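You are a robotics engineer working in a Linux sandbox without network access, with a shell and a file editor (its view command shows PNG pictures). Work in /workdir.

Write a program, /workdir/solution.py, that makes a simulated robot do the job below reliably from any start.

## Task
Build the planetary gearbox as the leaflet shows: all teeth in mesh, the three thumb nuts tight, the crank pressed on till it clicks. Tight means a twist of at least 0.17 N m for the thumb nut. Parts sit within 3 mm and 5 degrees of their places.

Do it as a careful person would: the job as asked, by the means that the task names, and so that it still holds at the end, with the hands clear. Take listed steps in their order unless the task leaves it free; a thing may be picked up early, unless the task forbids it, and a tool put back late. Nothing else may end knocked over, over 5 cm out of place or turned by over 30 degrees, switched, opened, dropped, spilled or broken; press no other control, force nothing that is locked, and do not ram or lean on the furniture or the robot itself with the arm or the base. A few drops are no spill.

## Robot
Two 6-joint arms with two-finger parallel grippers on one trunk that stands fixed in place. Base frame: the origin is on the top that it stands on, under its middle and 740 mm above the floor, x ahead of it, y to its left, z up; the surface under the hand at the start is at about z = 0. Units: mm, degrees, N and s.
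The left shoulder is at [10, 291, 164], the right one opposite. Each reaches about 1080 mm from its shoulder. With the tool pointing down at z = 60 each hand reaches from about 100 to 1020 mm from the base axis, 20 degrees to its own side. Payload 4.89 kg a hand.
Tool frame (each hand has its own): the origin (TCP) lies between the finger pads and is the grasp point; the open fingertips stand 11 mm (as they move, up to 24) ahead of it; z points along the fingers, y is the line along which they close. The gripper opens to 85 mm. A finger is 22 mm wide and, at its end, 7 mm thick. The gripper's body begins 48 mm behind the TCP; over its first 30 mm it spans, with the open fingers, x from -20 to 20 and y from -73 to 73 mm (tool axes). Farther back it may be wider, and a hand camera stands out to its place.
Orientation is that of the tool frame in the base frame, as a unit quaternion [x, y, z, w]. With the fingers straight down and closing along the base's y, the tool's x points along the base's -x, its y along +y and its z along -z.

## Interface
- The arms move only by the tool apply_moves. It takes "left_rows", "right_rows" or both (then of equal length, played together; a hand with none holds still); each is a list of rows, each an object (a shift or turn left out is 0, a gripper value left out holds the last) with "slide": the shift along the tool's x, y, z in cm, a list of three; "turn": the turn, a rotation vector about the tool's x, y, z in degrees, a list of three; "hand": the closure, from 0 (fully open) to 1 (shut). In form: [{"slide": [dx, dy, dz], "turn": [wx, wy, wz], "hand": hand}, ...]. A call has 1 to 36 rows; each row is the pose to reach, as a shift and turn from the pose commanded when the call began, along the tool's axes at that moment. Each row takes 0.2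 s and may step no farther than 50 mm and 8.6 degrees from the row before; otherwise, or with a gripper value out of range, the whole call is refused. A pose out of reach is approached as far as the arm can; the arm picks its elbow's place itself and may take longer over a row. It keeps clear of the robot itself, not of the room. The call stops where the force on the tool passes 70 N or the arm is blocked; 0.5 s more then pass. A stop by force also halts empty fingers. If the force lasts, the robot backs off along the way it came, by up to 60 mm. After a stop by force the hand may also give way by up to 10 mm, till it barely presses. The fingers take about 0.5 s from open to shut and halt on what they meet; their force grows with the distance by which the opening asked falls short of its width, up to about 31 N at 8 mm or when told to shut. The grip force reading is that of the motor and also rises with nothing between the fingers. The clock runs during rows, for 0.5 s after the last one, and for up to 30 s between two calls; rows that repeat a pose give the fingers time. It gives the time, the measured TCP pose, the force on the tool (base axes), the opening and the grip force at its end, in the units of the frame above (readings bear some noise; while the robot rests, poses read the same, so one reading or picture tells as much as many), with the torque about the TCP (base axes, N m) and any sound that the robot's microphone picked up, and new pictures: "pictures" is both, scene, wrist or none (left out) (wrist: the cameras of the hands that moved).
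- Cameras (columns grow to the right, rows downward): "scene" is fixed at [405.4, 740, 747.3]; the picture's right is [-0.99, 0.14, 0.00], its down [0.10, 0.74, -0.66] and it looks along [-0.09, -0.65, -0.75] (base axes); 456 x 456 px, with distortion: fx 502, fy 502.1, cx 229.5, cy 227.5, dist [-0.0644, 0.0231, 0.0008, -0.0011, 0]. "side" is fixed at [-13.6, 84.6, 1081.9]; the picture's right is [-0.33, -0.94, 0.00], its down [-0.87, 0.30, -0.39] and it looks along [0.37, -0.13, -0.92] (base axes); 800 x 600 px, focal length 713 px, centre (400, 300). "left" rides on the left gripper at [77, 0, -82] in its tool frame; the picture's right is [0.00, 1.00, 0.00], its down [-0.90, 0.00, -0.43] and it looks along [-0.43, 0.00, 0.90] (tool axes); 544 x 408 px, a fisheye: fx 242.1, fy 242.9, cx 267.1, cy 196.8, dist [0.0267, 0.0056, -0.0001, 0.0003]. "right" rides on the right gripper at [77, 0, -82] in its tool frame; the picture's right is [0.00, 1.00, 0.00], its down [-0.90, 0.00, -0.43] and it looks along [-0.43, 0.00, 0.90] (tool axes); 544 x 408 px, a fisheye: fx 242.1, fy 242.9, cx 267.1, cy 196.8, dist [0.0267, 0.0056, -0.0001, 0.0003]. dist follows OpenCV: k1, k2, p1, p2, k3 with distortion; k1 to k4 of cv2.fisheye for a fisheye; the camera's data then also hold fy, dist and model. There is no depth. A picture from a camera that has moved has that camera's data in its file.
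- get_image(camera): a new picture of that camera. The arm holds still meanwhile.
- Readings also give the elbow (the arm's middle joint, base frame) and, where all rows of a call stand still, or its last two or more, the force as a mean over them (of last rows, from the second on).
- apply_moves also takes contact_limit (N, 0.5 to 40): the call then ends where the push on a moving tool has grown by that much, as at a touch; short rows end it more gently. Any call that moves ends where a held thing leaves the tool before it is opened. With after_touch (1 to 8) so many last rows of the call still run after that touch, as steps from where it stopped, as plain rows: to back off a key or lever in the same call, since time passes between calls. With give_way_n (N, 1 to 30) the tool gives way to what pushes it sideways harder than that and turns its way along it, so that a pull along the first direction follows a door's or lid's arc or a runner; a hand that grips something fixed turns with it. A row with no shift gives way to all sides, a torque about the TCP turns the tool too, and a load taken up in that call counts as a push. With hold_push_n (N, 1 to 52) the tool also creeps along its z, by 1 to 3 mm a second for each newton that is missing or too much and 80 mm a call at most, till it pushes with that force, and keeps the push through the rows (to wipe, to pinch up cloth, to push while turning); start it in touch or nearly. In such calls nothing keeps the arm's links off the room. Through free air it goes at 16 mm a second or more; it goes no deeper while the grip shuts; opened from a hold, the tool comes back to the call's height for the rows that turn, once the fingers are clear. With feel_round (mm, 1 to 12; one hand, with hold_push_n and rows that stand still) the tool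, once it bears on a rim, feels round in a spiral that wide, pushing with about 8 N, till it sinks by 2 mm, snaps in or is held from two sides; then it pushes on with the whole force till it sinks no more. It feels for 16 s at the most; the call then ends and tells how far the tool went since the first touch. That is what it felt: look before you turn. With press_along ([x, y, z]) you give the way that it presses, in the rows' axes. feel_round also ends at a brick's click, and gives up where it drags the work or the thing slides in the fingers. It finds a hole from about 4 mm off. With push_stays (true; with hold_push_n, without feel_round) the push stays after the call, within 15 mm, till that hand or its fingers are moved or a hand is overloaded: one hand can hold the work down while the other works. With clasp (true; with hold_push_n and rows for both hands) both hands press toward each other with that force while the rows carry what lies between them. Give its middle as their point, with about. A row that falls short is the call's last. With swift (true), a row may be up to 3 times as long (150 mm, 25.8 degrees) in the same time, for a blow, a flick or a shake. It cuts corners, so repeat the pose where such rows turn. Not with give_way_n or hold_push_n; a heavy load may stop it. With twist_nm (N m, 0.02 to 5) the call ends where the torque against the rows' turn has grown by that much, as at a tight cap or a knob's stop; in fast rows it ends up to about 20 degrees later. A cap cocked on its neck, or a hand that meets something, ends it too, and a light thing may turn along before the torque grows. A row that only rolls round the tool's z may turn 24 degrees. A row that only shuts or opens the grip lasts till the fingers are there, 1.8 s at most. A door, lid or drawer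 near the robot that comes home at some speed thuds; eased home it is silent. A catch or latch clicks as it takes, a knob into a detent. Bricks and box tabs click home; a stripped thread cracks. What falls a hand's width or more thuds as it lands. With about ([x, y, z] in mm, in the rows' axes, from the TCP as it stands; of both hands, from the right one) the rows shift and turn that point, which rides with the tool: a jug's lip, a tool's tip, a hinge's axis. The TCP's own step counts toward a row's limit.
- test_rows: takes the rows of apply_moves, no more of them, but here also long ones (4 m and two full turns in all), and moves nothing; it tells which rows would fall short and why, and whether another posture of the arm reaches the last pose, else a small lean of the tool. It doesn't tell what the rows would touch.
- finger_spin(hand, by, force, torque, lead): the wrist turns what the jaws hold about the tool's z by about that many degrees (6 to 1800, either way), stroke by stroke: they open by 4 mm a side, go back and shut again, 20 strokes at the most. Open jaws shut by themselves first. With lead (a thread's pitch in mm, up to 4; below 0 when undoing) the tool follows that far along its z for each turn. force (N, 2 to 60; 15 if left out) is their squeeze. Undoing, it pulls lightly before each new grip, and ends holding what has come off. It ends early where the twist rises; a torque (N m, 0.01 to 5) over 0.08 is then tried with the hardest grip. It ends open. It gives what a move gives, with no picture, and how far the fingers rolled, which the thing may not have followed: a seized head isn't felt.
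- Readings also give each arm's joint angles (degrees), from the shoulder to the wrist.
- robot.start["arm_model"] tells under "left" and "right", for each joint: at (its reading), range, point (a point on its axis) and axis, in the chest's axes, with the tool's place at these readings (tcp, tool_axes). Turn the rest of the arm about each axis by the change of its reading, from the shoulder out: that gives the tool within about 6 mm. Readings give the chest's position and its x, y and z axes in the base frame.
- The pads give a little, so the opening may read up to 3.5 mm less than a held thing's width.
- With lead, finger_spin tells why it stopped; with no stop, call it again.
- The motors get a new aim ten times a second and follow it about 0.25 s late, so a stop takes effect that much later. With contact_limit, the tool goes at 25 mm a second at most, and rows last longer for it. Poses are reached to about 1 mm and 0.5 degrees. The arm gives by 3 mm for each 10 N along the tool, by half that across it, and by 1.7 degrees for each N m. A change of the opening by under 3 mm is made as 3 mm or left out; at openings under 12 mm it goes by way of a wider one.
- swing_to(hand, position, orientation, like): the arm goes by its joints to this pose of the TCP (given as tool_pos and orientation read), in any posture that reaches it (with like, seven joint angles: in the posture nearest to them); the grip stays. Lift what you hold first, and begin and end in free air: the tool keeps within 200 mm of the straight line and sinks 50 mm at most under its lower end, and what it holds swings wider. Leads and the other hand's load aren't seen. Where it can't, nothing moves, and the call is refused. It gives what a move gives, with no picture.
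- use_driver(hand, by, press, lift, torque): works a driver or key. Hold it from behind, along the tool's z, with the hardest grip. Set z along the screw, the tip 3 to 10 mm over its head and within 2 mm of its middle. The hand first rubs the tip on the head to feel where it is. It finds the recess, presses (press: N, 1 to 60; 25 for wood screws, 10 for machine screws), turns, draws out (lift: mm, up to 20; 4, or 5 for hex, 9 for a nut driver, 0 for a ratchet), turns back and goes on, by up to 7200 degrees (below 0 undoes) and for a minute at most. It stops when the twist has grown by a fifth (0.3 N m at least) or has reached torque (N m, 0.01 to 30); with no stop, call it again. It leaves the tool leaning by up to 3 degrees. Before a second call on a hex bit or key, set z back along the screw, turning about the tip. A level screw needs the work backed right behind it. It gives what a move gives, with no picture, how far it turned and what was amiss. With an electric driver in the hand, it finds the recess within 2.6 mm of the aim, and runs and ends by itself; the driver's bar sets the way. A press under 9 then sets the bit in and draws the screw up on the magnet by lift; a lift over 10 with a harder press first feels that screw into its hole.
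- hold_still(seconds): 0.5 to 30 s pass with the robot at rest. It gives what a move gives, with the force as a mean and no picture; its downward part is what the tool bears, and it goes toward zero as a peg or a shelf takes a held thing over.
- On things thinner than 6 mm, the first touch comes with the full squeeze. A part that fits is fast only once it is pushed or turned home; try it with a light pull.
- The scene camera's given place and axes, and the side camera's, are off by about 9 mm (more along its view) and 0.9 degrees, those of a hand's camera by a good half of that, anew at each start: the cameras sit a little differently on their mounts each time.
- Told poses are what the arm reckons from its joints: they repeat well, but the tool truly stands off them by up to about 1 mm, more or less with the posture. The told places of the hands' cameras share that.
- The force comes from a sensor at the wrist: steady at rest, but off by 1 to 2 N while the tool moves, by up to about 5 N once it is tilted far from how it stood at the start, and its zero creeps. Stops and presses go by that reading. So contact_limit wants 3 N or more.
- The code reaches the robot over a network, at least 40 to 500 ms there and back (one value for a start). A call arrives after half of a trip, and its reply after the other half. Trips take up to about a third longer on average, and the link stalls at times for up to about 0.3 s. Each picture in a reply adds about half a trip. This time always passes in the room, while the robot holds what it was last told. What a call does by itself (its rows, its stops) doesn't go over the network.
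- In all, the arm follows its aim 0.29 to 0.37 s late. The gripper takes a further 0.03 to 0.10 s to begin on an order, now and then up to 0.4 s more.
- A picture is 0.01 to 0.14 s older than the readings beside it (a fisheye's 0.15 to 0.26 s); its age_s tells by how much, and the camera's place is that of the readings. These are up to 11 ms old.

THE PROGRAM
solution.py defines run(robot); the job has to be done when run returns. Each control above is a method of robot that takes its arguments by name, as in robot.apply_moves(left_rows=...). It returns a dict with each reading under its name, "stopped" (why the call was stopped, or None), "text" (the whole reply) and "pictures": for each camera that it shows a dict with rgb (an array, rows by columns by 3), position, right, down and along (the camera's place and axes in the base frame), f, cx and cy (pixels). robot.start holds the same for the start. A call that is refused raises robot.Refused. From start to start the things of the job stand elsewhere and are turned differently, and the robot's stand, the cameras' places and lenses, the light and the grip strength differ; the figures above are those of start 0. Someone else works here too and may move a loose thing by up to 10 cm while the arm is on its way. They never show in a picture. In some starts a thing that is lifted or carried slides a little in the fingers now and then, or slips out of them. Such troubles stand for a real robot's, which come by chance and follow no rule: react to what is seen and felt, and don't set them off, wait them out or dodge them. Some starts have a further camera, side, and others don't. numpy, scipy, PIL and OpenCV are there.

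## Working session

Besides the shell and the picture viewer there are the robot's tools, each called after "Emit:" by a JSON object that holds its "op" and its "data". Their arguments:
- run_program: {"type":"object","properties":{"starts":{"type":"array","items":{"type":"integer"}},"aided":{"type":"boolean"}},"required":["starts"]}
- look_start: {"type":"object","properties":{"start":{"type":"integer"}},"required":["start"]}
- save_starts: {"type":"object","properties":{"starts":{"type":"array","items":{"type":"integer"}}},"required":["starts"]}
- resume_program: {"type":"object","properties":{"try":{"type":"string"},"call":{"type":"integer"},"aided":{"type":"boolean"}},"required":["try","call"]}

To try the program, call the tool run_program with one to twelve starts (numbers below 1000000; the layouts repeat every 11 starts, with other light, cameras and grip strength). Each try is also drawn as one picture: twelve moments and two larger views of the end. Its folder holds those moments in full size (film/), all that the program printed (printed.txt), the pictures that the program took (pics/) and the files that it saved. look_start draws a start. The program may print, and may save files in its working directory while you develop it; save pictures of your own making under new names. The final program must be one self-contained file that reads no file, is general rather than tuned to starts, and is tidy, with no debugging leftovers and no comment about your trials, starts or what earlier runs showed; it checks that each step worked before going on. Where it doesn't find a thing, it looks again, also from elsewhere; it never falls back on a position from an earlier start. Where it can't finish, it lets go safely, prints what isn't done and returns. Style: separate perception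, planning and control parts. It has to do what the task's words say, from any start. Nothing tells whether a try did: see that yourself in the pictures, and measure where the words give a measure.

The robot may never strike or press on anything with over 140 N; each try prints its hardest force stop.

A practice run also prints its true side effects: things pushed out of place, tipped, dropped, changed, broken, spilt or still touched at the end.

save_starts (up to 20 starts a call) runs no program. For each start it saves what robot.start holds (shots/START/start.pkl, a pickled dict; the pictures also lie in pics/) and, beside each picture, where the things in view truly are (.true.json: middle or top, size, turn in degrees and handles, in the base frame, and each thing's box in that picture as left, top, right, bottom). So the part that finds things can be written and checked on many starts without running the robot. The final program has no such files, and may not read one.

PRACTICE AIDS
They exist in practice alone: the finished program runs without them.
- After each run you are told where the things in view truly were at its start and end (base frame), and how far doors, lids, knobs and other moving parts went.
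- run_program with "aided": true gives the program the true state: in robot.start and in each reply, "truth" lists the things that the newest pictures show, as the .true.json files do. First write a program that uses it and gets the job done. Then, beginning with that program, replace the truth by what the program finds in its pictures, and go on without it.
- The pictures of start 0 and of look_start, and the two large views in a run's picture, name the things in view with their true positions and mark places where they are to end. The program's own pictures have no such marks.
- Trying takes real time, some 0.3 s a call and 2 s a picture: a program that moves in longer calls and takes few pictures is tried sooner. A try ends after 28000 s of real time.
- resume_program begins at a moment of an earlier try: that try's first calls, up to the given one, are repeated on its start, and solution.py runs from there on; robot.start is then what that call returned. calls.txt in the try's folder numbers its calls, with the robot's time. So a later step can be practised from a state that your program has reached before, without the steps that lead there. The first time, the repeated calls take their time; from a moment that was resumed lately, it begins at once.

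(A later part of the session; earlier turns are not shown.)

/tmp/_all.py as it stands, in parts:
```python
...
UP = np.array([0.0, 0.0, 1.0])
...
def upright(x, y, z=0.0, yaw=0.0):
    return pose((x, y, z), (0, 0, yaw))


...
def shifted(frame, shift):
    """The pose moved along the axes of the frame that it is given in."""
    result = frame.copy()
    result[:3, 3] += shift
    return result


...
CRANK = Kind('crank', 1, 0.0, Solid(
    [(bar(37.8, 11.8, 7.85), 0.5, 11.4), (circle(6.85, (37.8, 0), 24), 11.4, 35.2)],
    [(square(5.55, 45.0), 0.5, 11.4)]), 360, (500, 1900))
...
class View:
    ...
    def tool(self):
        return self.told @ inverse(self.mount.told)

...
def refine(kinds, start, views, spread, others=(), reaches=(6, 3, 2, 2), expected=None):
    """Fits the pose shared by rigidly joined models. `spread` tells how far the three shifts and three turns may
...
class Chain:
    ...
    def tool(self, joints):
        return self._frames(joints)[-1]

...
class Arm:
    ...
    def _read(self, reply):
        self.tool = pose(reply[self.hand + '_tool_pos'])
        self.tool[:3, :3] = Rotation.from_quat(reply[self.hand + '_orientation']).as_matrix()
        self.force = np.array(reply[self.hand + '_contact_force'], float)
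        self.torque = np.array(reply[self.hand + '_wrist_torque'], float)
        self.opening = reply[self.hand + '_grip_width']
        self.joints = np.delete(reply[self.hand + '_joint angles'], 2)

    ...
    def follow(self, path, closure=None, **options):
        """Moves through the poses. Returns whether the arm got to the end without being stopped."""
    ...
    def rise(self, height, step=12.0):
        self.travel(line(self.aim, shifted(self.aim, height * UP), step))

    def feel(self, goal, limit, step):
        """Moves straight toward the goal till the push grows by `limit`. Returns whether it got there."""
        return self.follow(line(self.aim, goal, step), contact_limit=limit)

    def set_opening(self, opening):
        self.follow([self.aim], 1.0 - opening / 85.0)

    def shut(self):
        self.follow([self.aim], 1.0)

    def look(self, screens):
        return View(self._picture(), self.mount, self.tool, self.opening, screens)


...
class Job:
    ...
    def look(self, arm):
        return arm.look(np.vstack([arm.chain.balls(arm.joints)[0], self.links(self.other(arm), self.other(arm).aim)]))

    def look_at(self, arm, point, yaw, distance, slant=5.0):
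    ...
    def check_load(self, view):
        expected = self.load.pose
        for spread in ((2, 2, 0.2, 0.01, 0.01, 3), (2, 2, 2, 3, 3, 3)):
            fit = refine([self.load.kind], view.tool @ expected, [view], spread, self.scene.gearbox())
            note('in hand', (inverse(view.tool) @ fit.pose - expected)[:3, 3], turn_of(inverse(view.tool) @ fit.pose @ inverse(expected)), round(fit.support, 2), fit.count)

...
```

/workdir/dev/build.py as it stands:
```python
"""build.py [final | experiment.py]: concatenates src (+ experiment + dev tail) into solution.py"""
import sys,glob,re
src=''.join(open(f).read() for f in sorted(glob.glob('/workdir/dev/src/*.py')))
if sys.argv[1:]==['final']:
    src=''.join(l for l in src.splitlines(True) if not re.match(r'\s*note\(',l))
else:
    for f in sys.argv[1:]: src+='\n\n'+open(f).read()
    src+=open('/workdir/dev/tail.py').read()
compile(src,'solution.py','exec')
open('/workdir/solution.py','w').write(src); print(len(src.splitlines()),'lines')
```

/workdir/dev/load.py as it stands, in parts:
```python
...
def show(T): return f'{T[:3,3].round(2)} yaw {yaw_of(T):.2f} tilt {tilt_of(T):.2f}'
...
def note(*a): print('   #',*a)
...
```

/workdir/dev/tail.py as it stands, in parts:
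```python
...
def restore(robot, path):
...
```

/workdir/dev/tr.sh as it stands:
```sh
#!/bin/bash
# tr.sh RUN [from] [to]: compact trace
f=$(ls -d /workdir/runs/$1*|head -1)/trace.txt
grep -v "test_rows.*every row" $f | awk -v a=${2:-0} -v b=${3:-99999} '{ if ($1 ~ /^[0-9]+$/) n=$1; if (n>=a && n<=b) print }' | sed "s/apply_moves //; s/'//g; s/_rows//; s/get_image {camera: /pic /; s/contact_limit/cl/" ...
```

View /workdir/dev/v/a.png

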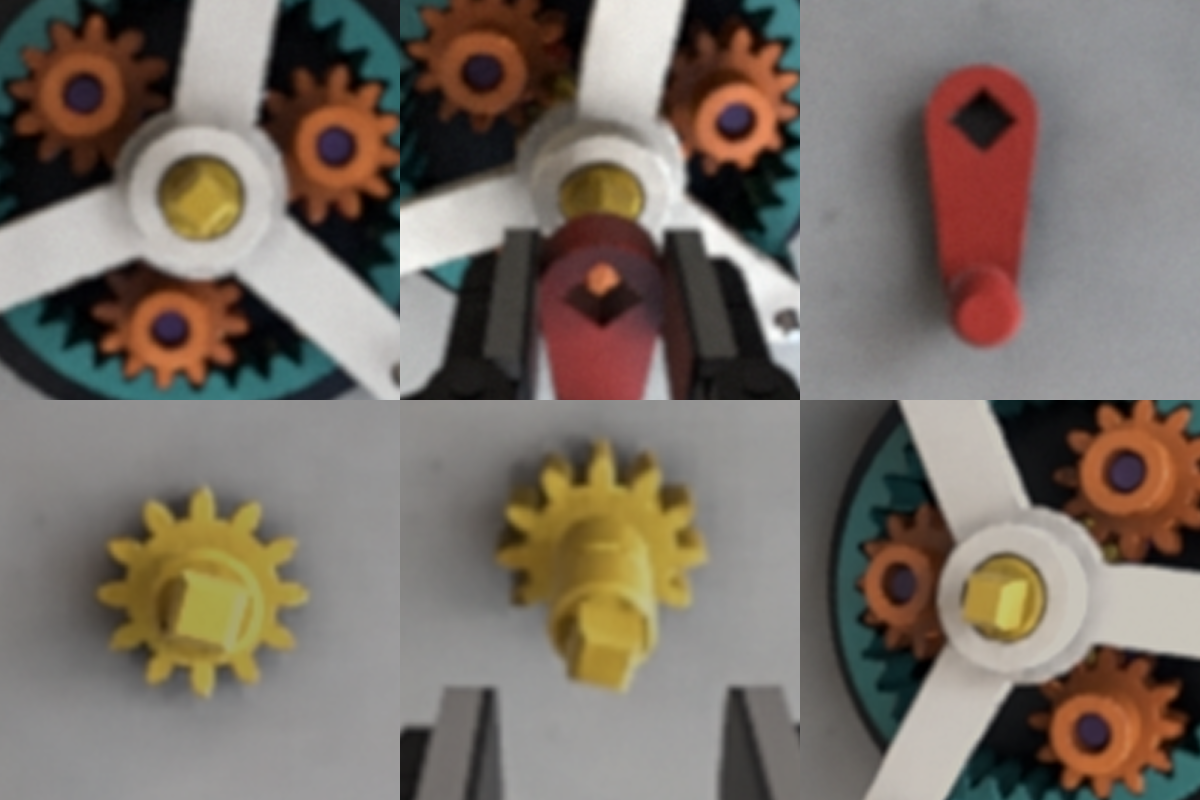

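```bash
cd /workdir; cat > dev/x/crank2.py <<'EOF'
def run(robot):
    job=restore(robot,'/workdir/runs/017_start0/ck374.pkl'); sc=job.scene
    arm=job.arms['right']
    for f in (8,15,22):
        arm.follow([arm.aim]*8,hold_push_n=f); arm.aim=arm.tool
        note(f,arm.tool[2,3]-94.2+68.16,{k:v for k,v in arm.reply.items() if not k.startswith(('left','right_j','right_e','chest','text'))})
        job.check_load(job.look(arm))
    arm.set_opening(34); arm.rise(45)
    job.held=job.load=None
    for yaw in (0,120):
        v=job.look_at(arm,np.array([271,-40,65.]),yaw,130,slant=29)
        f=refine([CRANK],upright(271,-40,62,30),[v],(2,2,5,1,1,5)); note(show(f.pose),f.support)
EOF
python dev/build.py dev/x/crank2.py
```

```text
1608 lines
```

Emit:
{"op": "resume_program", "data": {"try": "017_start0", "call": 374}}

```text
start 0: the program ran to its end; ended at 681 s after 14 calls; force stops 0; side effects: none; picture: runs/018_start0/film.png
truly, at the start (base frame, mm): gearbox base middle [270.0, -40.0, 29.0], turned -129.0 degrees; ring gear middle [228.0, 211.0, 10.0], turned -87.0 degrees; planet carrier middle [278.0, 391.0, 14.0], turned 121.0 degrees; planet gear middle [364.0, 120.0, 12.0], turned 125.0 degrees; planet gear middle [458.0, -52.0, 12.0], turned 120.0 degrees; planet gear middle [425.0, 222.0, 12.0], turned -76.0 degrees; sun gear middle [483.0, 331.0, 26.0], turned 122.0 degrees; spacer middle [277.0, -308.0, 8.0], turned -152.0 degrees; spacer middle [439.0, -453.0, 8.0], turned -97.0 degrees; spacer middle [230.0, -285.0, 8.0], turned -114.0 degrees; bearing bridge middle [374.0, -323.0, 7.0], turned 96.0 degrees; thumb nut middle [457.0, 53.0, 7.0], turned 112.0 degrees; thumb nut middle [235.0, -406.0, 7.0], turned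 118.0 degrees; thumb nut middle [453.0, -155.0, 7.0], turned -26.0 degrees; crank middle [197.0, -214.0, 10.0], turned -153.0 degrees; gearbox leaflet middle [624.0, -52.0, 133.0], turned -86.0 degrees
truly, at the end (base frame, mm): gearbox base middle [270.0, -40.0, 29.0], turned -129.0 degrees; ring gear middle [276.0, -44.0, 20.0], turned -129.0 degrees; planet carrier middle [264.0, -34.0, 24.0], turned -130.0 degrees; planet gear middle [244.0, -17.0, 30.0], turned 113.0 degrees; planet gear middle [264.0, -76.0, 30.0], turned 113.0 degrees; planet gear middle [305.0, -28.0, 30.0], turned -66.0 degrees; sun gear middle [271.0, -40.0, 44.0], turned 121.0 degrees; spacer middle [207.0, -65.0, 38.0], turned -155.0 degrees; spacer middle [325.0, -83.0, 38.0], turned -94.0 degrees; spacer middle [281.0, 28.0, 38.0], turned -116.0 degrees; bearing bridge middle [255.0, -46.0, 52.0], turned 111.0 degrees; thumb nut middle [457.0, 53.0, 7.0], turned 112.0 degrees; thumb nut middle [235.0, -406.0, 7.0], turned 118.0 degrees; thumb nut middle [453.0, -155.0, 7.0], turned -26.0 degrees; crank middle [285.0, -31.0, 79.0], turned 31.0 degrees; gearbox leaflet middle [624.0, -52.0, 133.0], turned -86.0 degrees
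calls 14 real 24 cpu 3
```

```bash
cd /workdir; W=500 dev/tr.sh 018 | grep -v "pic right"
```

```text
1 {right: 8, hold_push_n: 8} t=662.7 p=[271.1, -40.3, 86.5] F=[-2.8, -0.7, 9.5] M=[-0.07, 0.09, 0.0] w=24.0 g=30.8  
   # 8 60.459999999999994 {stopped: None, clock: 662.7, right_tool_pos: [271.1, -40.3, 86.5], right_orientation: [-0.261, 0.965, 0.004, -0.002], right_contact_force: [-2.8, -0.7, 9.5], right_mean force: [-1.91, -0.62, 4.82], right_wrist_torque: [-0.07, 0.09, 0.0], right_grip_width: 24.0, right_gripper_force: 30.8, "right joints allow a turn about the tools z of": [160.0, -180.0], pictures: {}}
   # in hand [-1.08  0.23  0.  ] [-0.   -0.    0.19] 1.0 75
   # in hand [-0.2   0.1  -0.99] [ 0.16  1.54 -0.14] 1.0 73
3 {right: 8, hold_push_n: 15} t=665.5 p=[271.1, -40.0, 86.3] F=[-4.0, -3.1, 16.9] M=[-0.08, 0.07, 0.0] w=24.0 g=30.8  
   # 15 60.25999999999999 {stopped: None, clock: 665.5, right_tool_pos: [271.1, -40.0, 86.3], right_orientation: [-0.261, 0.965, 0.003, -0.001], right_contact_force: [-4.0, -3.1, 16.9], right_mean force: [-5.24, -1.8, 14.55], right_wrist_torque: [-0.08, 0.07, 0.0], right_grip_width: 24.0, right_gripper_force: 30.8, "right joints allow a turn about the tools z of": [160.0, -180.0], pictures: {}}
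   # in hand [-1.05  0.23  0.  ] [ 0.   -0.    0.18] 0.96 71
   # in hand [-0.07  0.07 -1.17] [ 0.36  1.81 -0.1 ] 1.0 73
5 {right: 8, hold_push_n: 22} t=668.2 p=[271.6, -39.5, 85.2] F=[-4.8, -4.1, 20.8] M=[-0.08, 0.03, -0.04] w=24.0 g=30.2  
   # 22 59.16 {stopped: None, clock: 668.2, right_tool_pos: [271.6, -39.5, 85.2], right_orientation: [-0.26, 0.966, 0.004, 0.0], right_contact_force: [-4.8, -4.1, 20.8], right_mean force: [-5.17, -3.87, 20.28], right_wrist_torque: [-0.08, 0.03, -0.04], right_grip_width: 24.0, right_gripper_force: 30.2, "right joints allow a turn about the tools z of": [160.0, -180.0], pictures: {}}
   # in hand [-1.22  0.18 -0.03] [-0.    0.01 -1.01] 0.95 69
   # in hand [-0.06  0.23 -1.5 ] [-0.71  2.19 -1.22] 0.96 68
7 {right: 1} t=670.5 p=[271.5, -39.7, 85.4] F=[-0.1, -0.2, 0.2] M=[0.03, -0.03, -0.01] w=34.0 g=0.0  
8 {right: 6} t=672.5 p=[271.4, -39.9, 122.7] F=[-0.5, 0.1, -0.2] M=[-0.01, -0.08, -0.02] w=34.0 g=0.2  
10 {right: 7} t=674.9 p=[284.8, -40.3, 96.0] F=[-0.2, -0.1, 0.7] M=[0.01, -0.03, 0.0] w=34.0 g=0.1  
   # [271.32 -39.67  60.77] yaw 31.85 tilt 0.31 0.777027027027027
13 {right: 21} t=680.9 p=[263.9, -28.7, 96.0] F=[-0.7, -0.1, 0.6] M=[0.02, -0.12, 0.0] w=34.0 g=0.1  
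   # [270.28 -39.23  61.08] yaw 30.64 tilt 1.84 0.7416267942583732
```

```bash
cd /workdir; cat > dev/x/crank3.py <<'EOF'
def run(robot):
    job=restore(robot,'/workdir/runs/017_start0/ck374.pkl'); sc=job.scene
    arm=job.arms['right']; arm._read(robot.start); arm.aim=arm.tool
    job.held=job.load=None
    arm.shut()
    arm.feel(shifted(arm.aim,-40*UP),4.0,1.5); note('top',arm.tool[2,3]-24.1)
    for f in (15,22,28,34,42):
        arm.follow([arm.aim]*8,hold_push_n=f); arm.aim=arm.tool
        note(f,arm.tool[2,3]-24.1,{k:v for k,v in arm.reply.items() if not k.startswith(('left','right','chest','text'))})
    arm.rise(45)
    v=job.look_at(arm,np.array([271,-40,65.]),120,130,slant=29)
    f=refine([CRANK],upright(271,-40,62,30),[v],(2,2,5,1,1,5)); note(show(f.pose),f.support)
EOF
python dev/build.py dev/x/crank3.py; tail -8 runs/018_start0/calls.txt
```

```text
1608 lines
381 670.5 s apply_moves
382 672.5 s apply_moves
383 672.7 s test_rows
384 674.9 s apply_moves
385 675.0 s get_image
386 676.0 s test_rows
387 680.9 s apply_moves
388 681.0 s get_image
```

Emit:
{"op": "resume_program", "data": {"try": "018_start0", "call": 382}}

```text
start 0: the program ran to its end; ended at 696 s after 11 calls; force stops 0; side effects: none; picture: runs/019_start0/film.png
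truly, at the start (base frame, mm): gearbox base middle [270.0, -40.0, 29.0], turned -129.0 degrees; ring gear middle [228.0, 211.0, 10.0], turned -87.0 degrees; planet carrier middle [278.0, 391.0, 14.0], turned 121.0 degrees; planet gear middle [364.0, 120.0, 12.0], turned 125.0 degrees; planet gear middle [458.0, -52.0, 12.0], turned 120.0 degrees; planet gear middle [425.0, 222.0, 12.0], turned -76.0 degrees; sun gear middle [483.0, 331.0, 26.0], turned 122.0 degrees; spacer middle [277.0, -308.0, 8.0], turned -152.0 degrees; spacer middle [439.0, -453.0, 8.0], turned -97.0 degrees; spacer middle [230.0, -285.0, 8.0], turned -114.0 degrees; bearing bridge middle [374.0, -323.0, 7.0], turned 96.0 degrees; thumb nut middle [457.0, 53.0, 7.0], turned 112.0 degrees; thumb nut middle [235.0, -406.0, 7.0], turned 118.0 degrees; thumb nut middle [453.0, -155.0, 7.0], turned -26.0 degrees; crank middle [197.0, -214.0, 10.0], turned -153.0 degrees; gearbox leaflet middle [624.0, -52.0, 133.0], turned -86.0 degrees
truly, at the end (base frame, mm): gearbox base middle [271.0, -40.0, 29.0], turned -129.0 degrees; ring gear middle [276.0, -44.0, 20.0], turned -129.0 degrees; planet carrier middle [264.0, -34.0, 24.0], turned -130.0 degrees; planet gear middle [244.0, -17.0, 30.0], turned 113.0 degrees; planet gear middle [264.0, -75.0, 30.0], turned 113.0 degrees; planet gear middle [305.0, -28.0, 30.0], turned -67.0 degrees; sun gear middle [271.0, -40.0, 44.0], turned 122.0 degrees; spacer middle [325.0, -83.0, 38.0], turned -94.0 degrees; spacer middle [281.0, 28.0, 38.0], turned -116.0 degrees; bearing bridge middle [255.0, -46.0, 52.0], turned 111.0 degrees; thumb nut middle [457.0, 53.0, 7.0], turned 112.0 degrees; thumb nut middle [235.0, -406.0, 7.0], turned 118.0 degrees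; thumb nut middle [453.0, -155.0, 7.0], turned -26.0 degrees; crank middle [285.0, -31.0, 78.0], turned 32.0 degrees; gearbox leaflet middle [624.0, -52.0, 133.0], turned -86.0 degrees
calls 11 real 28 cpu 1
```

```bash
cd /workdir; W=400 dev/tr.sh 019 | grep -v "pic right"
```

```text
1 {right: 1} t=673.6 p=[271.2, -39.9, 122.5] F=[-0.6, 0.0, -0.7] M=[0.0, -0.1, -0.03] w=0.0 g=25.0  
2 {right: 27, cl: 4.0} t=678.3 p=[272.2, -40.0, 96.0] F=[0.1, 0.0, 1.0] M=[0.0, 0.0, 0.01] w=0.0 g=24.8 STOP row 20 (right hand): TOUCH 
   # top 71.9
3 {right: 8, hold_push_n: 15} t=680.6 p=[272.3, -39.6, 95.7] F=[-0.1, -3.8, 16.5] M=[-0.11, 0.1, 0.01] w=0.0 g=21.3  
   # 15 71.6 {stopped: None, clock: 680.6, pictures: {}}
4 {right: 8, hold_push_n: 22} t=683.0 p=[272.6, -39.6, 95.6] F=[-3.0, -4.2, 22.2] M=[-0.15, 0.19, 0.0] w=0.0 g=20.9  
   # 22 71.5 {stopped: None, clock: 683.0, pictures: {}}
5 {right: 8, hold_push_n: 28} t=685.3 p=[272.2, -39.8, 94.2] F=[-5.0, -5.5, 27.7] M=[-0.11, 0.15, 0.0] w=0.0 g=21.2  heard: snap
   # 28 70.1 {stopped: None, clock: 685.3, heard: snap, pictures: {}}
6 {right: 8, hold_push_n: 34} t=687.6 p=[272.3, -39.7, 94.2] F=[-6.4, -6.8, 33.2] M=[-0.17, 0.22, 0.01] w=0.0 g=21.2  
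   # 34 70.1 {stopped: None, clock: 687.6, pictures: {}}
7 {right: 8, hold_push_n: 42} t=689.9 p=[272.2, -39.5, 94.1] F=[-5.7, -9.3, 43.3] M=[-0.24, 0.21, 0.02] w=0.0 g=21.0  
   # 42 70.0 {stopped: None, clock: 689.9, pictures: {}}
8 {right: 6} t=691.9 p=[271.1, -40.3, 123.7] F=[0.0, -0.3, -0.5] M=[0.02, 0.0, 0.0] w=0.0 g=25.4  
10 {right: 15} t=696.2 p=[248.9, -0.4, 108.7] F=[0.1, 0.0, 0.8] M=[0.0, 0.0, 0.0] w=0.0 g=25.1  
   # [269.62 -39.25  59.29] yaw 29.82 tilt 1.16 0.7399103139013453
```

```bash
cd /workdir && ls dev dev/src dev/x runs && wc -l dev/src/*.py
```

```text
dev:
build.py
ck338.pkl
core0.py
dims.py
dims2.py
lay.py
lib0.py
load.py
src
t1.py
tail.py
tr.sh
v
vis.py
x

dev/src:
a_geometry.py
b_models.py
c_perception.py
d_planning.py
e_control.py
f_job.py

dev/x:
crank1.py
crank2.py
crank3.py
nut1.py
nut2.py
nut3.py
nut4.py
nut5.py
survey.py
touch.py

runs:
002_start0
003_start0
004_start0
005_start0
006_start6
007_start0
007_start1
007_start10
007_start2
007_start3
007_start4
007_start5
007_start6
007_start7
007_start8
007_start9
008_start6
009_start6
010_start0
011_start0
012_start0
013_start0
014_start0
015_start0
016_start0
017_start0
018_start0
019_start0
  131 dev/src/a_geometry.py
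  169 dev/src/b_models.py
  529 dev/src/c_perception.py
  365 dev/src/d_planning.py
   93 dev/src/e_control.py
  242 dev/src/f_job.py
 1529 total
```

```bash
cd /workdir && cat dev/src/a_geometry.py dev/src/b_models.py
```

```text
"""Builds the planetary gearbox with two arms, using the hand cameras and the wrist force sensors.

Parts of this file, in order: geometry, part models, perception, planning, control, the job.
Units are mm, degrees and N. A pose is a 4 x 4 matrix in the robot's base frame unless stated otherwise.
"""
import itertools
from dataclasses import dataclass, field
from functools import cache

import cv2
import numpy as np
from scipy import ndimage
from scipy.optimize import least_squares
from scipy.spatial.distance import cdist
from scipy.spatial.transform import Rotation

# ======================================================================================================
# Geometry
# ======================================================================================================

HANDS = ('left', 'right')
UP = np.array([0.0, 0.0, 1.0])


def pose(position=(0, 0, 0), turn=(0, 0, 0)):
    """Pose from a position and a rotation vector in degrees."""
    result = np.eye(4)
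    result[:3, :3] = Rotation.from_rotvec(np.array(turn, float), degrees=True).as_matrix()
    result[:3, 3] = position
    return result


def upright(x, y, z=0.0, yaw=0.0):
    return pose((x, y, z), (0, 0, yaw))


def tool_down(position, yaw=0.0, lean=0.0):
    """Tool pose with the fingers down. The camera looks toward `yaw`; `lean` tips the fingers that way."""
    return upright(*position, yaw) @ pose(turn=(0, 180 - lean, 0))


def inverse(frame):
    result = np.eye(4)
    result[:3, :3] = frame[:3, :3].T
    result[:3, 3] = -frame[:3, :3].T @ frame[:3, 3]
    return result


def transform(frame, points):
    return np.asarray(points, float) @ frame[:3, :3].T + frame[:3, 3]


def shifted(frame, shift):
    """The pose moved along the axes of the frame that it is given in."""
    result = frame.copy()
    result[:3, 3] += shift
    return result


def at_height(frame, z):
    return shifted(frame, (0, 0, z - frame[2, 3]))


def turned_about(frame, point, turn):
    """The pose turned by a rotation vector about a fixed point."""
    return pose(point, turn) @ pose(-np.asarray(point, float)) @ frame


def turn_of(frame):
    return Rotation.from_matrix(frame[:3, :3]).as_rotvec(degrees=True)


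def continued(turn, before):
    """The same turn as a rotation vector that follows on from the one before, also past half a turn."""
    return min(turn, turn - 360.0 * unit(turn), key=lambda option: np.linalg.norm(option - before))


def bearing(vector):
    return float(np.degrees(np.arctan2(vector[1], vector[0])))


def heading(angle):
    angle = np.radians(angle)
    return np.stack([np.cos(angle), np.sin(angle), np.zeros_like(angle)], -1)


def yaw_of(frame):
    return bearing(frame[:3, 0])


def tool_yaw(tool):
    return bearing(tool[:3, 1]) - 90.0


def tilt_of(frame):
    return float(np.degrees(np.arccos(np.clip(frame[2, 2], -1, 1))))


def wrap(angle, period=360.0):
    return (angle + period / 2) % period - period / 2


def flat_distance(a, b):
    return float(np.hypot(a[0] - b[0], a[1] - b[1]))


def unit(vectors):
    return vectors / np.maximum(np.linalg.norm(vectors, axis=-1, keepdims=True), 1e-9)


def ramp(values, low, high):
    return np.clip((values - low) / (high - low), 0.0, 1.0)


def box_crossing(origin, directions, low, high):
    """Distances at which rays enter and leave a box; a ray misses where it leaves before it enters."""
    safe = np.where(np.abs(directions) < 1e-9, 1e-9, directions)
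    a, b = (low - origin) / safe, (high - origin) / safe
    return np.maximum(np.minimum(a, b).max(-1), 0.0), np.maximum(a, b).min(-1)


def balls_at(points, radius):
    """Balls as rows of x, y, z and radius."""
    points = np.reshape(points, (-1, 3))
    return np.c_[points, np.full(len(points), float(radius))]


def beads(frame, start, end, radius):
    """Balls along a line given in a frame."""
    count = int(np.linalg.norm(np.subtract(end, start)) / (0.7 * radius)) + 2
    return balls_at(transform(frame, np.linspace(start, end, count)), radius)


# ======================================================================================================
# Part models
# ======================================================================================================

def circle(radius, centre=(0, 0), count=48):
    return radius * heading(np.arange(count) * 360.0 / count)[:, :2] + np.asarray(centre)[:2]


def bar(length, start_radius, end_radius, angle=0.0):
    """Outline of a round-ended arm that runs from the origin toward `angle`."""
    taper = np.degrees(np.arcsin((start_radius - end_radius) / length))
    nose = end_radius * heading(np.linspace(taper - 90, 90 - taper, 24)) + (length, 0, 0)
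    tail = start_radius * heading(np.linspace(90 - taper, 270 + taper, 24))
    return transform(upright(0, 0, 0, angle), np.vstack([nose, tail]))[:, :2]


def toothed(count, flank):
    """Outline with `count` teeth, one along x; `flank` lists (radius, half width) from root to tip."""
    radius, half_width = np.array(flank, float).T
    angle = np.degrees(np.arcsin(half_width / radius))
    angles = np.concatenate([-angle, angle[::-1]]) + 360.0 / count * np.arange(count)[:, None]
    return (np.concatenate([radius, radius[::-1]])[None, :, None] * heading(angles))[..., :2].reshape(-1, 2)


def square(half_side, angle=0.0):
    return half_side * np.sqrt(2) * heading(angle + 45.0 + 90.0 * np.arange(4))[:, :2]


class Solid:
    """Upright prisms (outline, bottom, top) less holes, kept as a height map and as points on their edges."""
    CELL = 0.2

    def __init__(self, prisms, holes=(), spacing=1.0):
        edges = [self._edges(*prism, spacing) for prism in [*prisms, *holes]]
        self.points, self.along, self.corners, self.on_top = (np.concatenate(part) for part in zip(*edges))
        self.low, self.high = self.points.min(0) - (1, 1, 0), self.points.max(0) + (1, 1, 0)
        self.heights = np.full(np.ceil((self.high - self.low)[1::-1] / self.CELL).astype(int) + 1, -1, np.float32)
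        layers = [(outline, top) for outline, _, top in sorted(prisms, key=lambda prism: prism[2])]
        for outline, height in layers + [(outline, -1) for outline, _, _ in holes]:
            cells = np.round((outline - self.low[:2]) / self.CELL * 16).astype(np.int32)
            cv2.fillPoly(self.heights, [cells], float(height), shift=4)
        self.skin = self._skin(spacing)
        self.sparse = self.skin[np.unique(self.skin // 2.5, axis=0, return_index=True)[1]]

    @staticmethod
    def _edges(outline, bottom, top, spacing):
        """Points on both rims and on the upright lines, their directions, the sides that meet at each upright
        line, and which points lie on the top rim."""
        sides = np.roll(outline, -1, 0) - outline
        counts = np.maximum(np.round(np.linalg.norm(sides, axis=1) / spacing), 1).astype(int)
        index = np.repeat(np.arange(len(outline)), counts)
        share = np.concatenate([(np.arange(count) + 0.5) / count for count in counts])
        rim = outline[index] + share[:, None] * sides[index]
        levels = np.linspace(bottom, top, 2 * max(1, int((top - bottom) / spacing / 1.5)) + 1)[1::2]
        walls = np.c_[np.repeat(outline, len(levels), 0), np.tile(levels, len(outline))]
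        points = np.vstack([np.c_[rim, np.full(len(rim), z)] for z in (top, bottom)] + [walls])
        along = np.vstack([np.c_[unit(sides[index]), np.zeros(len(rim))]] * 2 + [np.tile(UP, (len(walls), 1))])
        corners = np.vstack([np.zeros((2 * len(rim), 4)),
                             np.repeat(np.c_[sides, np.roll(sides, 1, 0)], len(levels), 0)])
        return points, along, corners, np.arange(len(points)) < len(rim)

    def _skin(self, spacing):
        """Points all over the surface."""
        stride = round(spacing / self.CELL)
        levels = np.linspace(self.low[2] + 0.01, self.high[2] - 0.01, int((self.high - self.low)[2] / spacing) + 2)
        filled = self.heights[::stride, ::stride, None] > levels
        row, column, level = np.nonzero(filled & ~ndimage.binary_erosion(filled))
        return np.c_[self.low[:2] + np.c_[column, row] * stride * self.CELL, levels[level]]

    def hit(self, origin, directions):
        """Distance along each ray to the solid, infinite where the ray misses it."""
        near, far = box_crossing(origin, directions, self.low, self.high)
        result = np.full(len(directions), np.inf)
        crossing = np.flatnonzero(near < far)
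        if len(crossing):
            span = (far - near)[crossing, None]
            steps = np.linspace(0.002, 0.998, int(np.clip(span.max() / 0.5, 8, 120)))
            depth = (near[crossing, None] + span * steps).astype(np.float32)
            x, y, z = (np.float32(origin[k]) + depth * directions[crossing, k, None].astype(np.float32)
                       for k in range(3))
            rows = np.clip(((y - self.low[1]) / self.CELL + 0.5).astype(int), 0, self.heights.shape[0] - 1)
            columns = np.clip(((x - self.low[0]) / self.CELL + 0.5).astype(int), 0, self.heights.shape[1] - 1)
            inside = self.heights[rows, columns] > z
            found = inside.any(1)
            result[crossing[found]] = depth[found, inside[found].argmax(1)]
        return result


@dataclass(eq=False)
class Kind:
    """A sort of part. Its frame has the origin under its bore and z up, as it sits in the gearbox."""
    name: str
    count: int
    colour: object          # a hue in degrees, or 'dark', 'black', 'white' or 'steel'
    solid: Solid
    period: float           # turn about z after which it looks the same; 0 for a round part
    area: tuple             # least and greatest area that it covers in a picture, in square mm
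    creases: bool = False   # whether the rims of its top faces stand out against its own walls
    reversible: bool = False


@dataclass(eq=False)
class Thing:
    kind: Kind
    pose: np.ndarray
    mounted: bool = False

    @property
    def centre(self):
        return transform(self.pose, self.kind.solid.skin.mean(0))

    @property
    def points(self):
        return transform(self.pose, self.kind.solid.sparse)


STUD_CIRCLE = 69.5
STUD_ANGLES = (90.0, 210.0, 330.0)
PIN_CIRCLE = 36.0
PIN_ANGLES = (30.0, 150.0, 270.0)
STUD_PLACES = STUD_CIRCLE * heading(np.array(STUD_ANGLES))
PIN_PLACES = PIN_CIRCLE * heading(np.array(PIN_ANGLES))
TOOTH_PITCH = 30.0
GEAR_OUTLINE = toothed(12, [(14.8, 2.25), (17.0, 2.25), (19.0, 1.6), (20.4, 0.7)])

BASE = Kind('base', 1, 'dark', Solid([(circle(81.8, count=120), 4.0, 8.8)], spacing=2.0), 0, (14000, 30000))
STUDS = Kind('studs', 1, 'steel', Solid([(circle(3.0, place, 24), 34.0, 57.5) for place in STUD_PLACES]), 120, (0, 0))
RING = Kind('ring gear', 1, 180.0, Solid(
    [(circle(63.1, count=120), 0.3, 19.8)] + [(bar(STUD_CIRCLE, 8.7, 8.7, angle), 0.3, 19.8) for angle in STUD_ANGLES],
    [(toothed(36, [(52.4, 3.5), (54.9, 2.35), (57.4, 1.0)]), 0.3, 19.8)]
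    + [(circle(3.6, place, 20), 0.3, 19.8) for place in STUD_PLACES]), 120, (2200, 11000), creases=True, reversible=True)
CARRIER = Kind('planet carrier', 1, 265.0, Solid(
    [(circle(17.2), 0.3, 7.8)] + [(bar(PIN_CIRCLE, 9.9, 9.9, angle), 0.3, 7.8) for angle in PIN_ANGLES]
    + [(circle(4.85, place, 24), 7.8, 27.0) for place in PIN_PLACES]), 120, (1200, 4500))
PLANET = Kind('planet gear', 3, 20.0, Solid([(GEAR_OUTLINE, 0.4, 11.5), (circle(9.95), 11.5, 23.5)]), 30, (500, 1900))
SUN = Kind('sun gear', 1, 51.0, Solid(
    [(GEAR_OUTLINE, 0.4, 11.4), (circle(8.9), 11.4, 40.5), (square(5.0, 45.0), 40.5, 50.7)]), 90, (650, 2400))
SPACER = Kind('spacer', 3, 'black', Solid([(circle(7.4), 0.4, 14.4)], spacing=0.8), 0, (90, 400), reversible=True)
BRIDGE = Kind('bearing bridge', 1, 'white', Solid(
    [(circle(19.0), 0.3, 4.8), (circle(15.5), 4.8, 13.7)]
    + [(bar(STUD_CIRCLE, 8.7, 8.7, angle), 0.3, 4.8) for angle in STUD_ANGLES],
    [(circle(9.4), 0.3, 13.7)] + [(circle(3.6, place, 20), 0.3, 4.8) for place in STUD_PLACES]),
    120, (2000, 6000), creases=True)
NUT = Kind('thumb nut', 3, 42.0, Solid([(circle(11.65), 3.1, 12.8)], spacing=0.8), 0, (220, 700))
CRANK = Kind('crank', 1, 0.0, Solid(
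    [(bar(37.8, 11.8, 7.85), 0.5, 11.4), (circle(6.85, (37.8, 0), 24), 11.4, 35.2)],
    [(square(5.55, 45.0), 0.5, 11.4)]), 360, (500, 1900))
LOOSE_KINDS = (RING, BRIDGE, CARRIER, SUN, PLANET, CRANK, NUT, SPACER)

# The leaflet leans back from its lower edge. Its frame: origin in the middle of that edge, x toward its back.
LEAFLET_WIDTH, LEAFLET_DEPTH, LEAFLET_HEIGHT, LEAFLET_FOOT = 420.0, 134.0, 265.0, 193.0


def fingertip_reach(opening):
    """How far the fingertips stand ahead of the TCP; the fingers swing forward as they close."""
    return 11.0 + np.sqrt(57.15 ** 2 - (opening / 2 - 4.9) ** 2) - 43.0 - (85.0 - opening) / 85.0 * 0.9


def gripper_boxes(opening):
    """The fingertips, the finger links and the body as boxes (low corner, high corner) in the tool frame."""
    half, tip = opening / 2, fingertip_reach(opening)
    finger = [((-11.0, half, tip - 38.0), (11.0, half + 7.5, tip)),
              ((-14.0, half, tip - 56.0), (14.0, half + 21.0, tip - 36.0)),
              ((-20.0, half / 2, -78.0), (20.0, max(half + 31.0, 62.0), tip - 52.0))]
    mirrored = [((low[0], -high[1], low[2]), (high[0], -low[1], high[2])) for low, high in finger]
    body = [((-20.0, -44.0, -78.0), (20.0, 44.0, -48.0)), ((-38.0, -62.0, -140.0), (38.0, 62.0, -72.0))]
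    return np.array(finger + mirrored + body)
```

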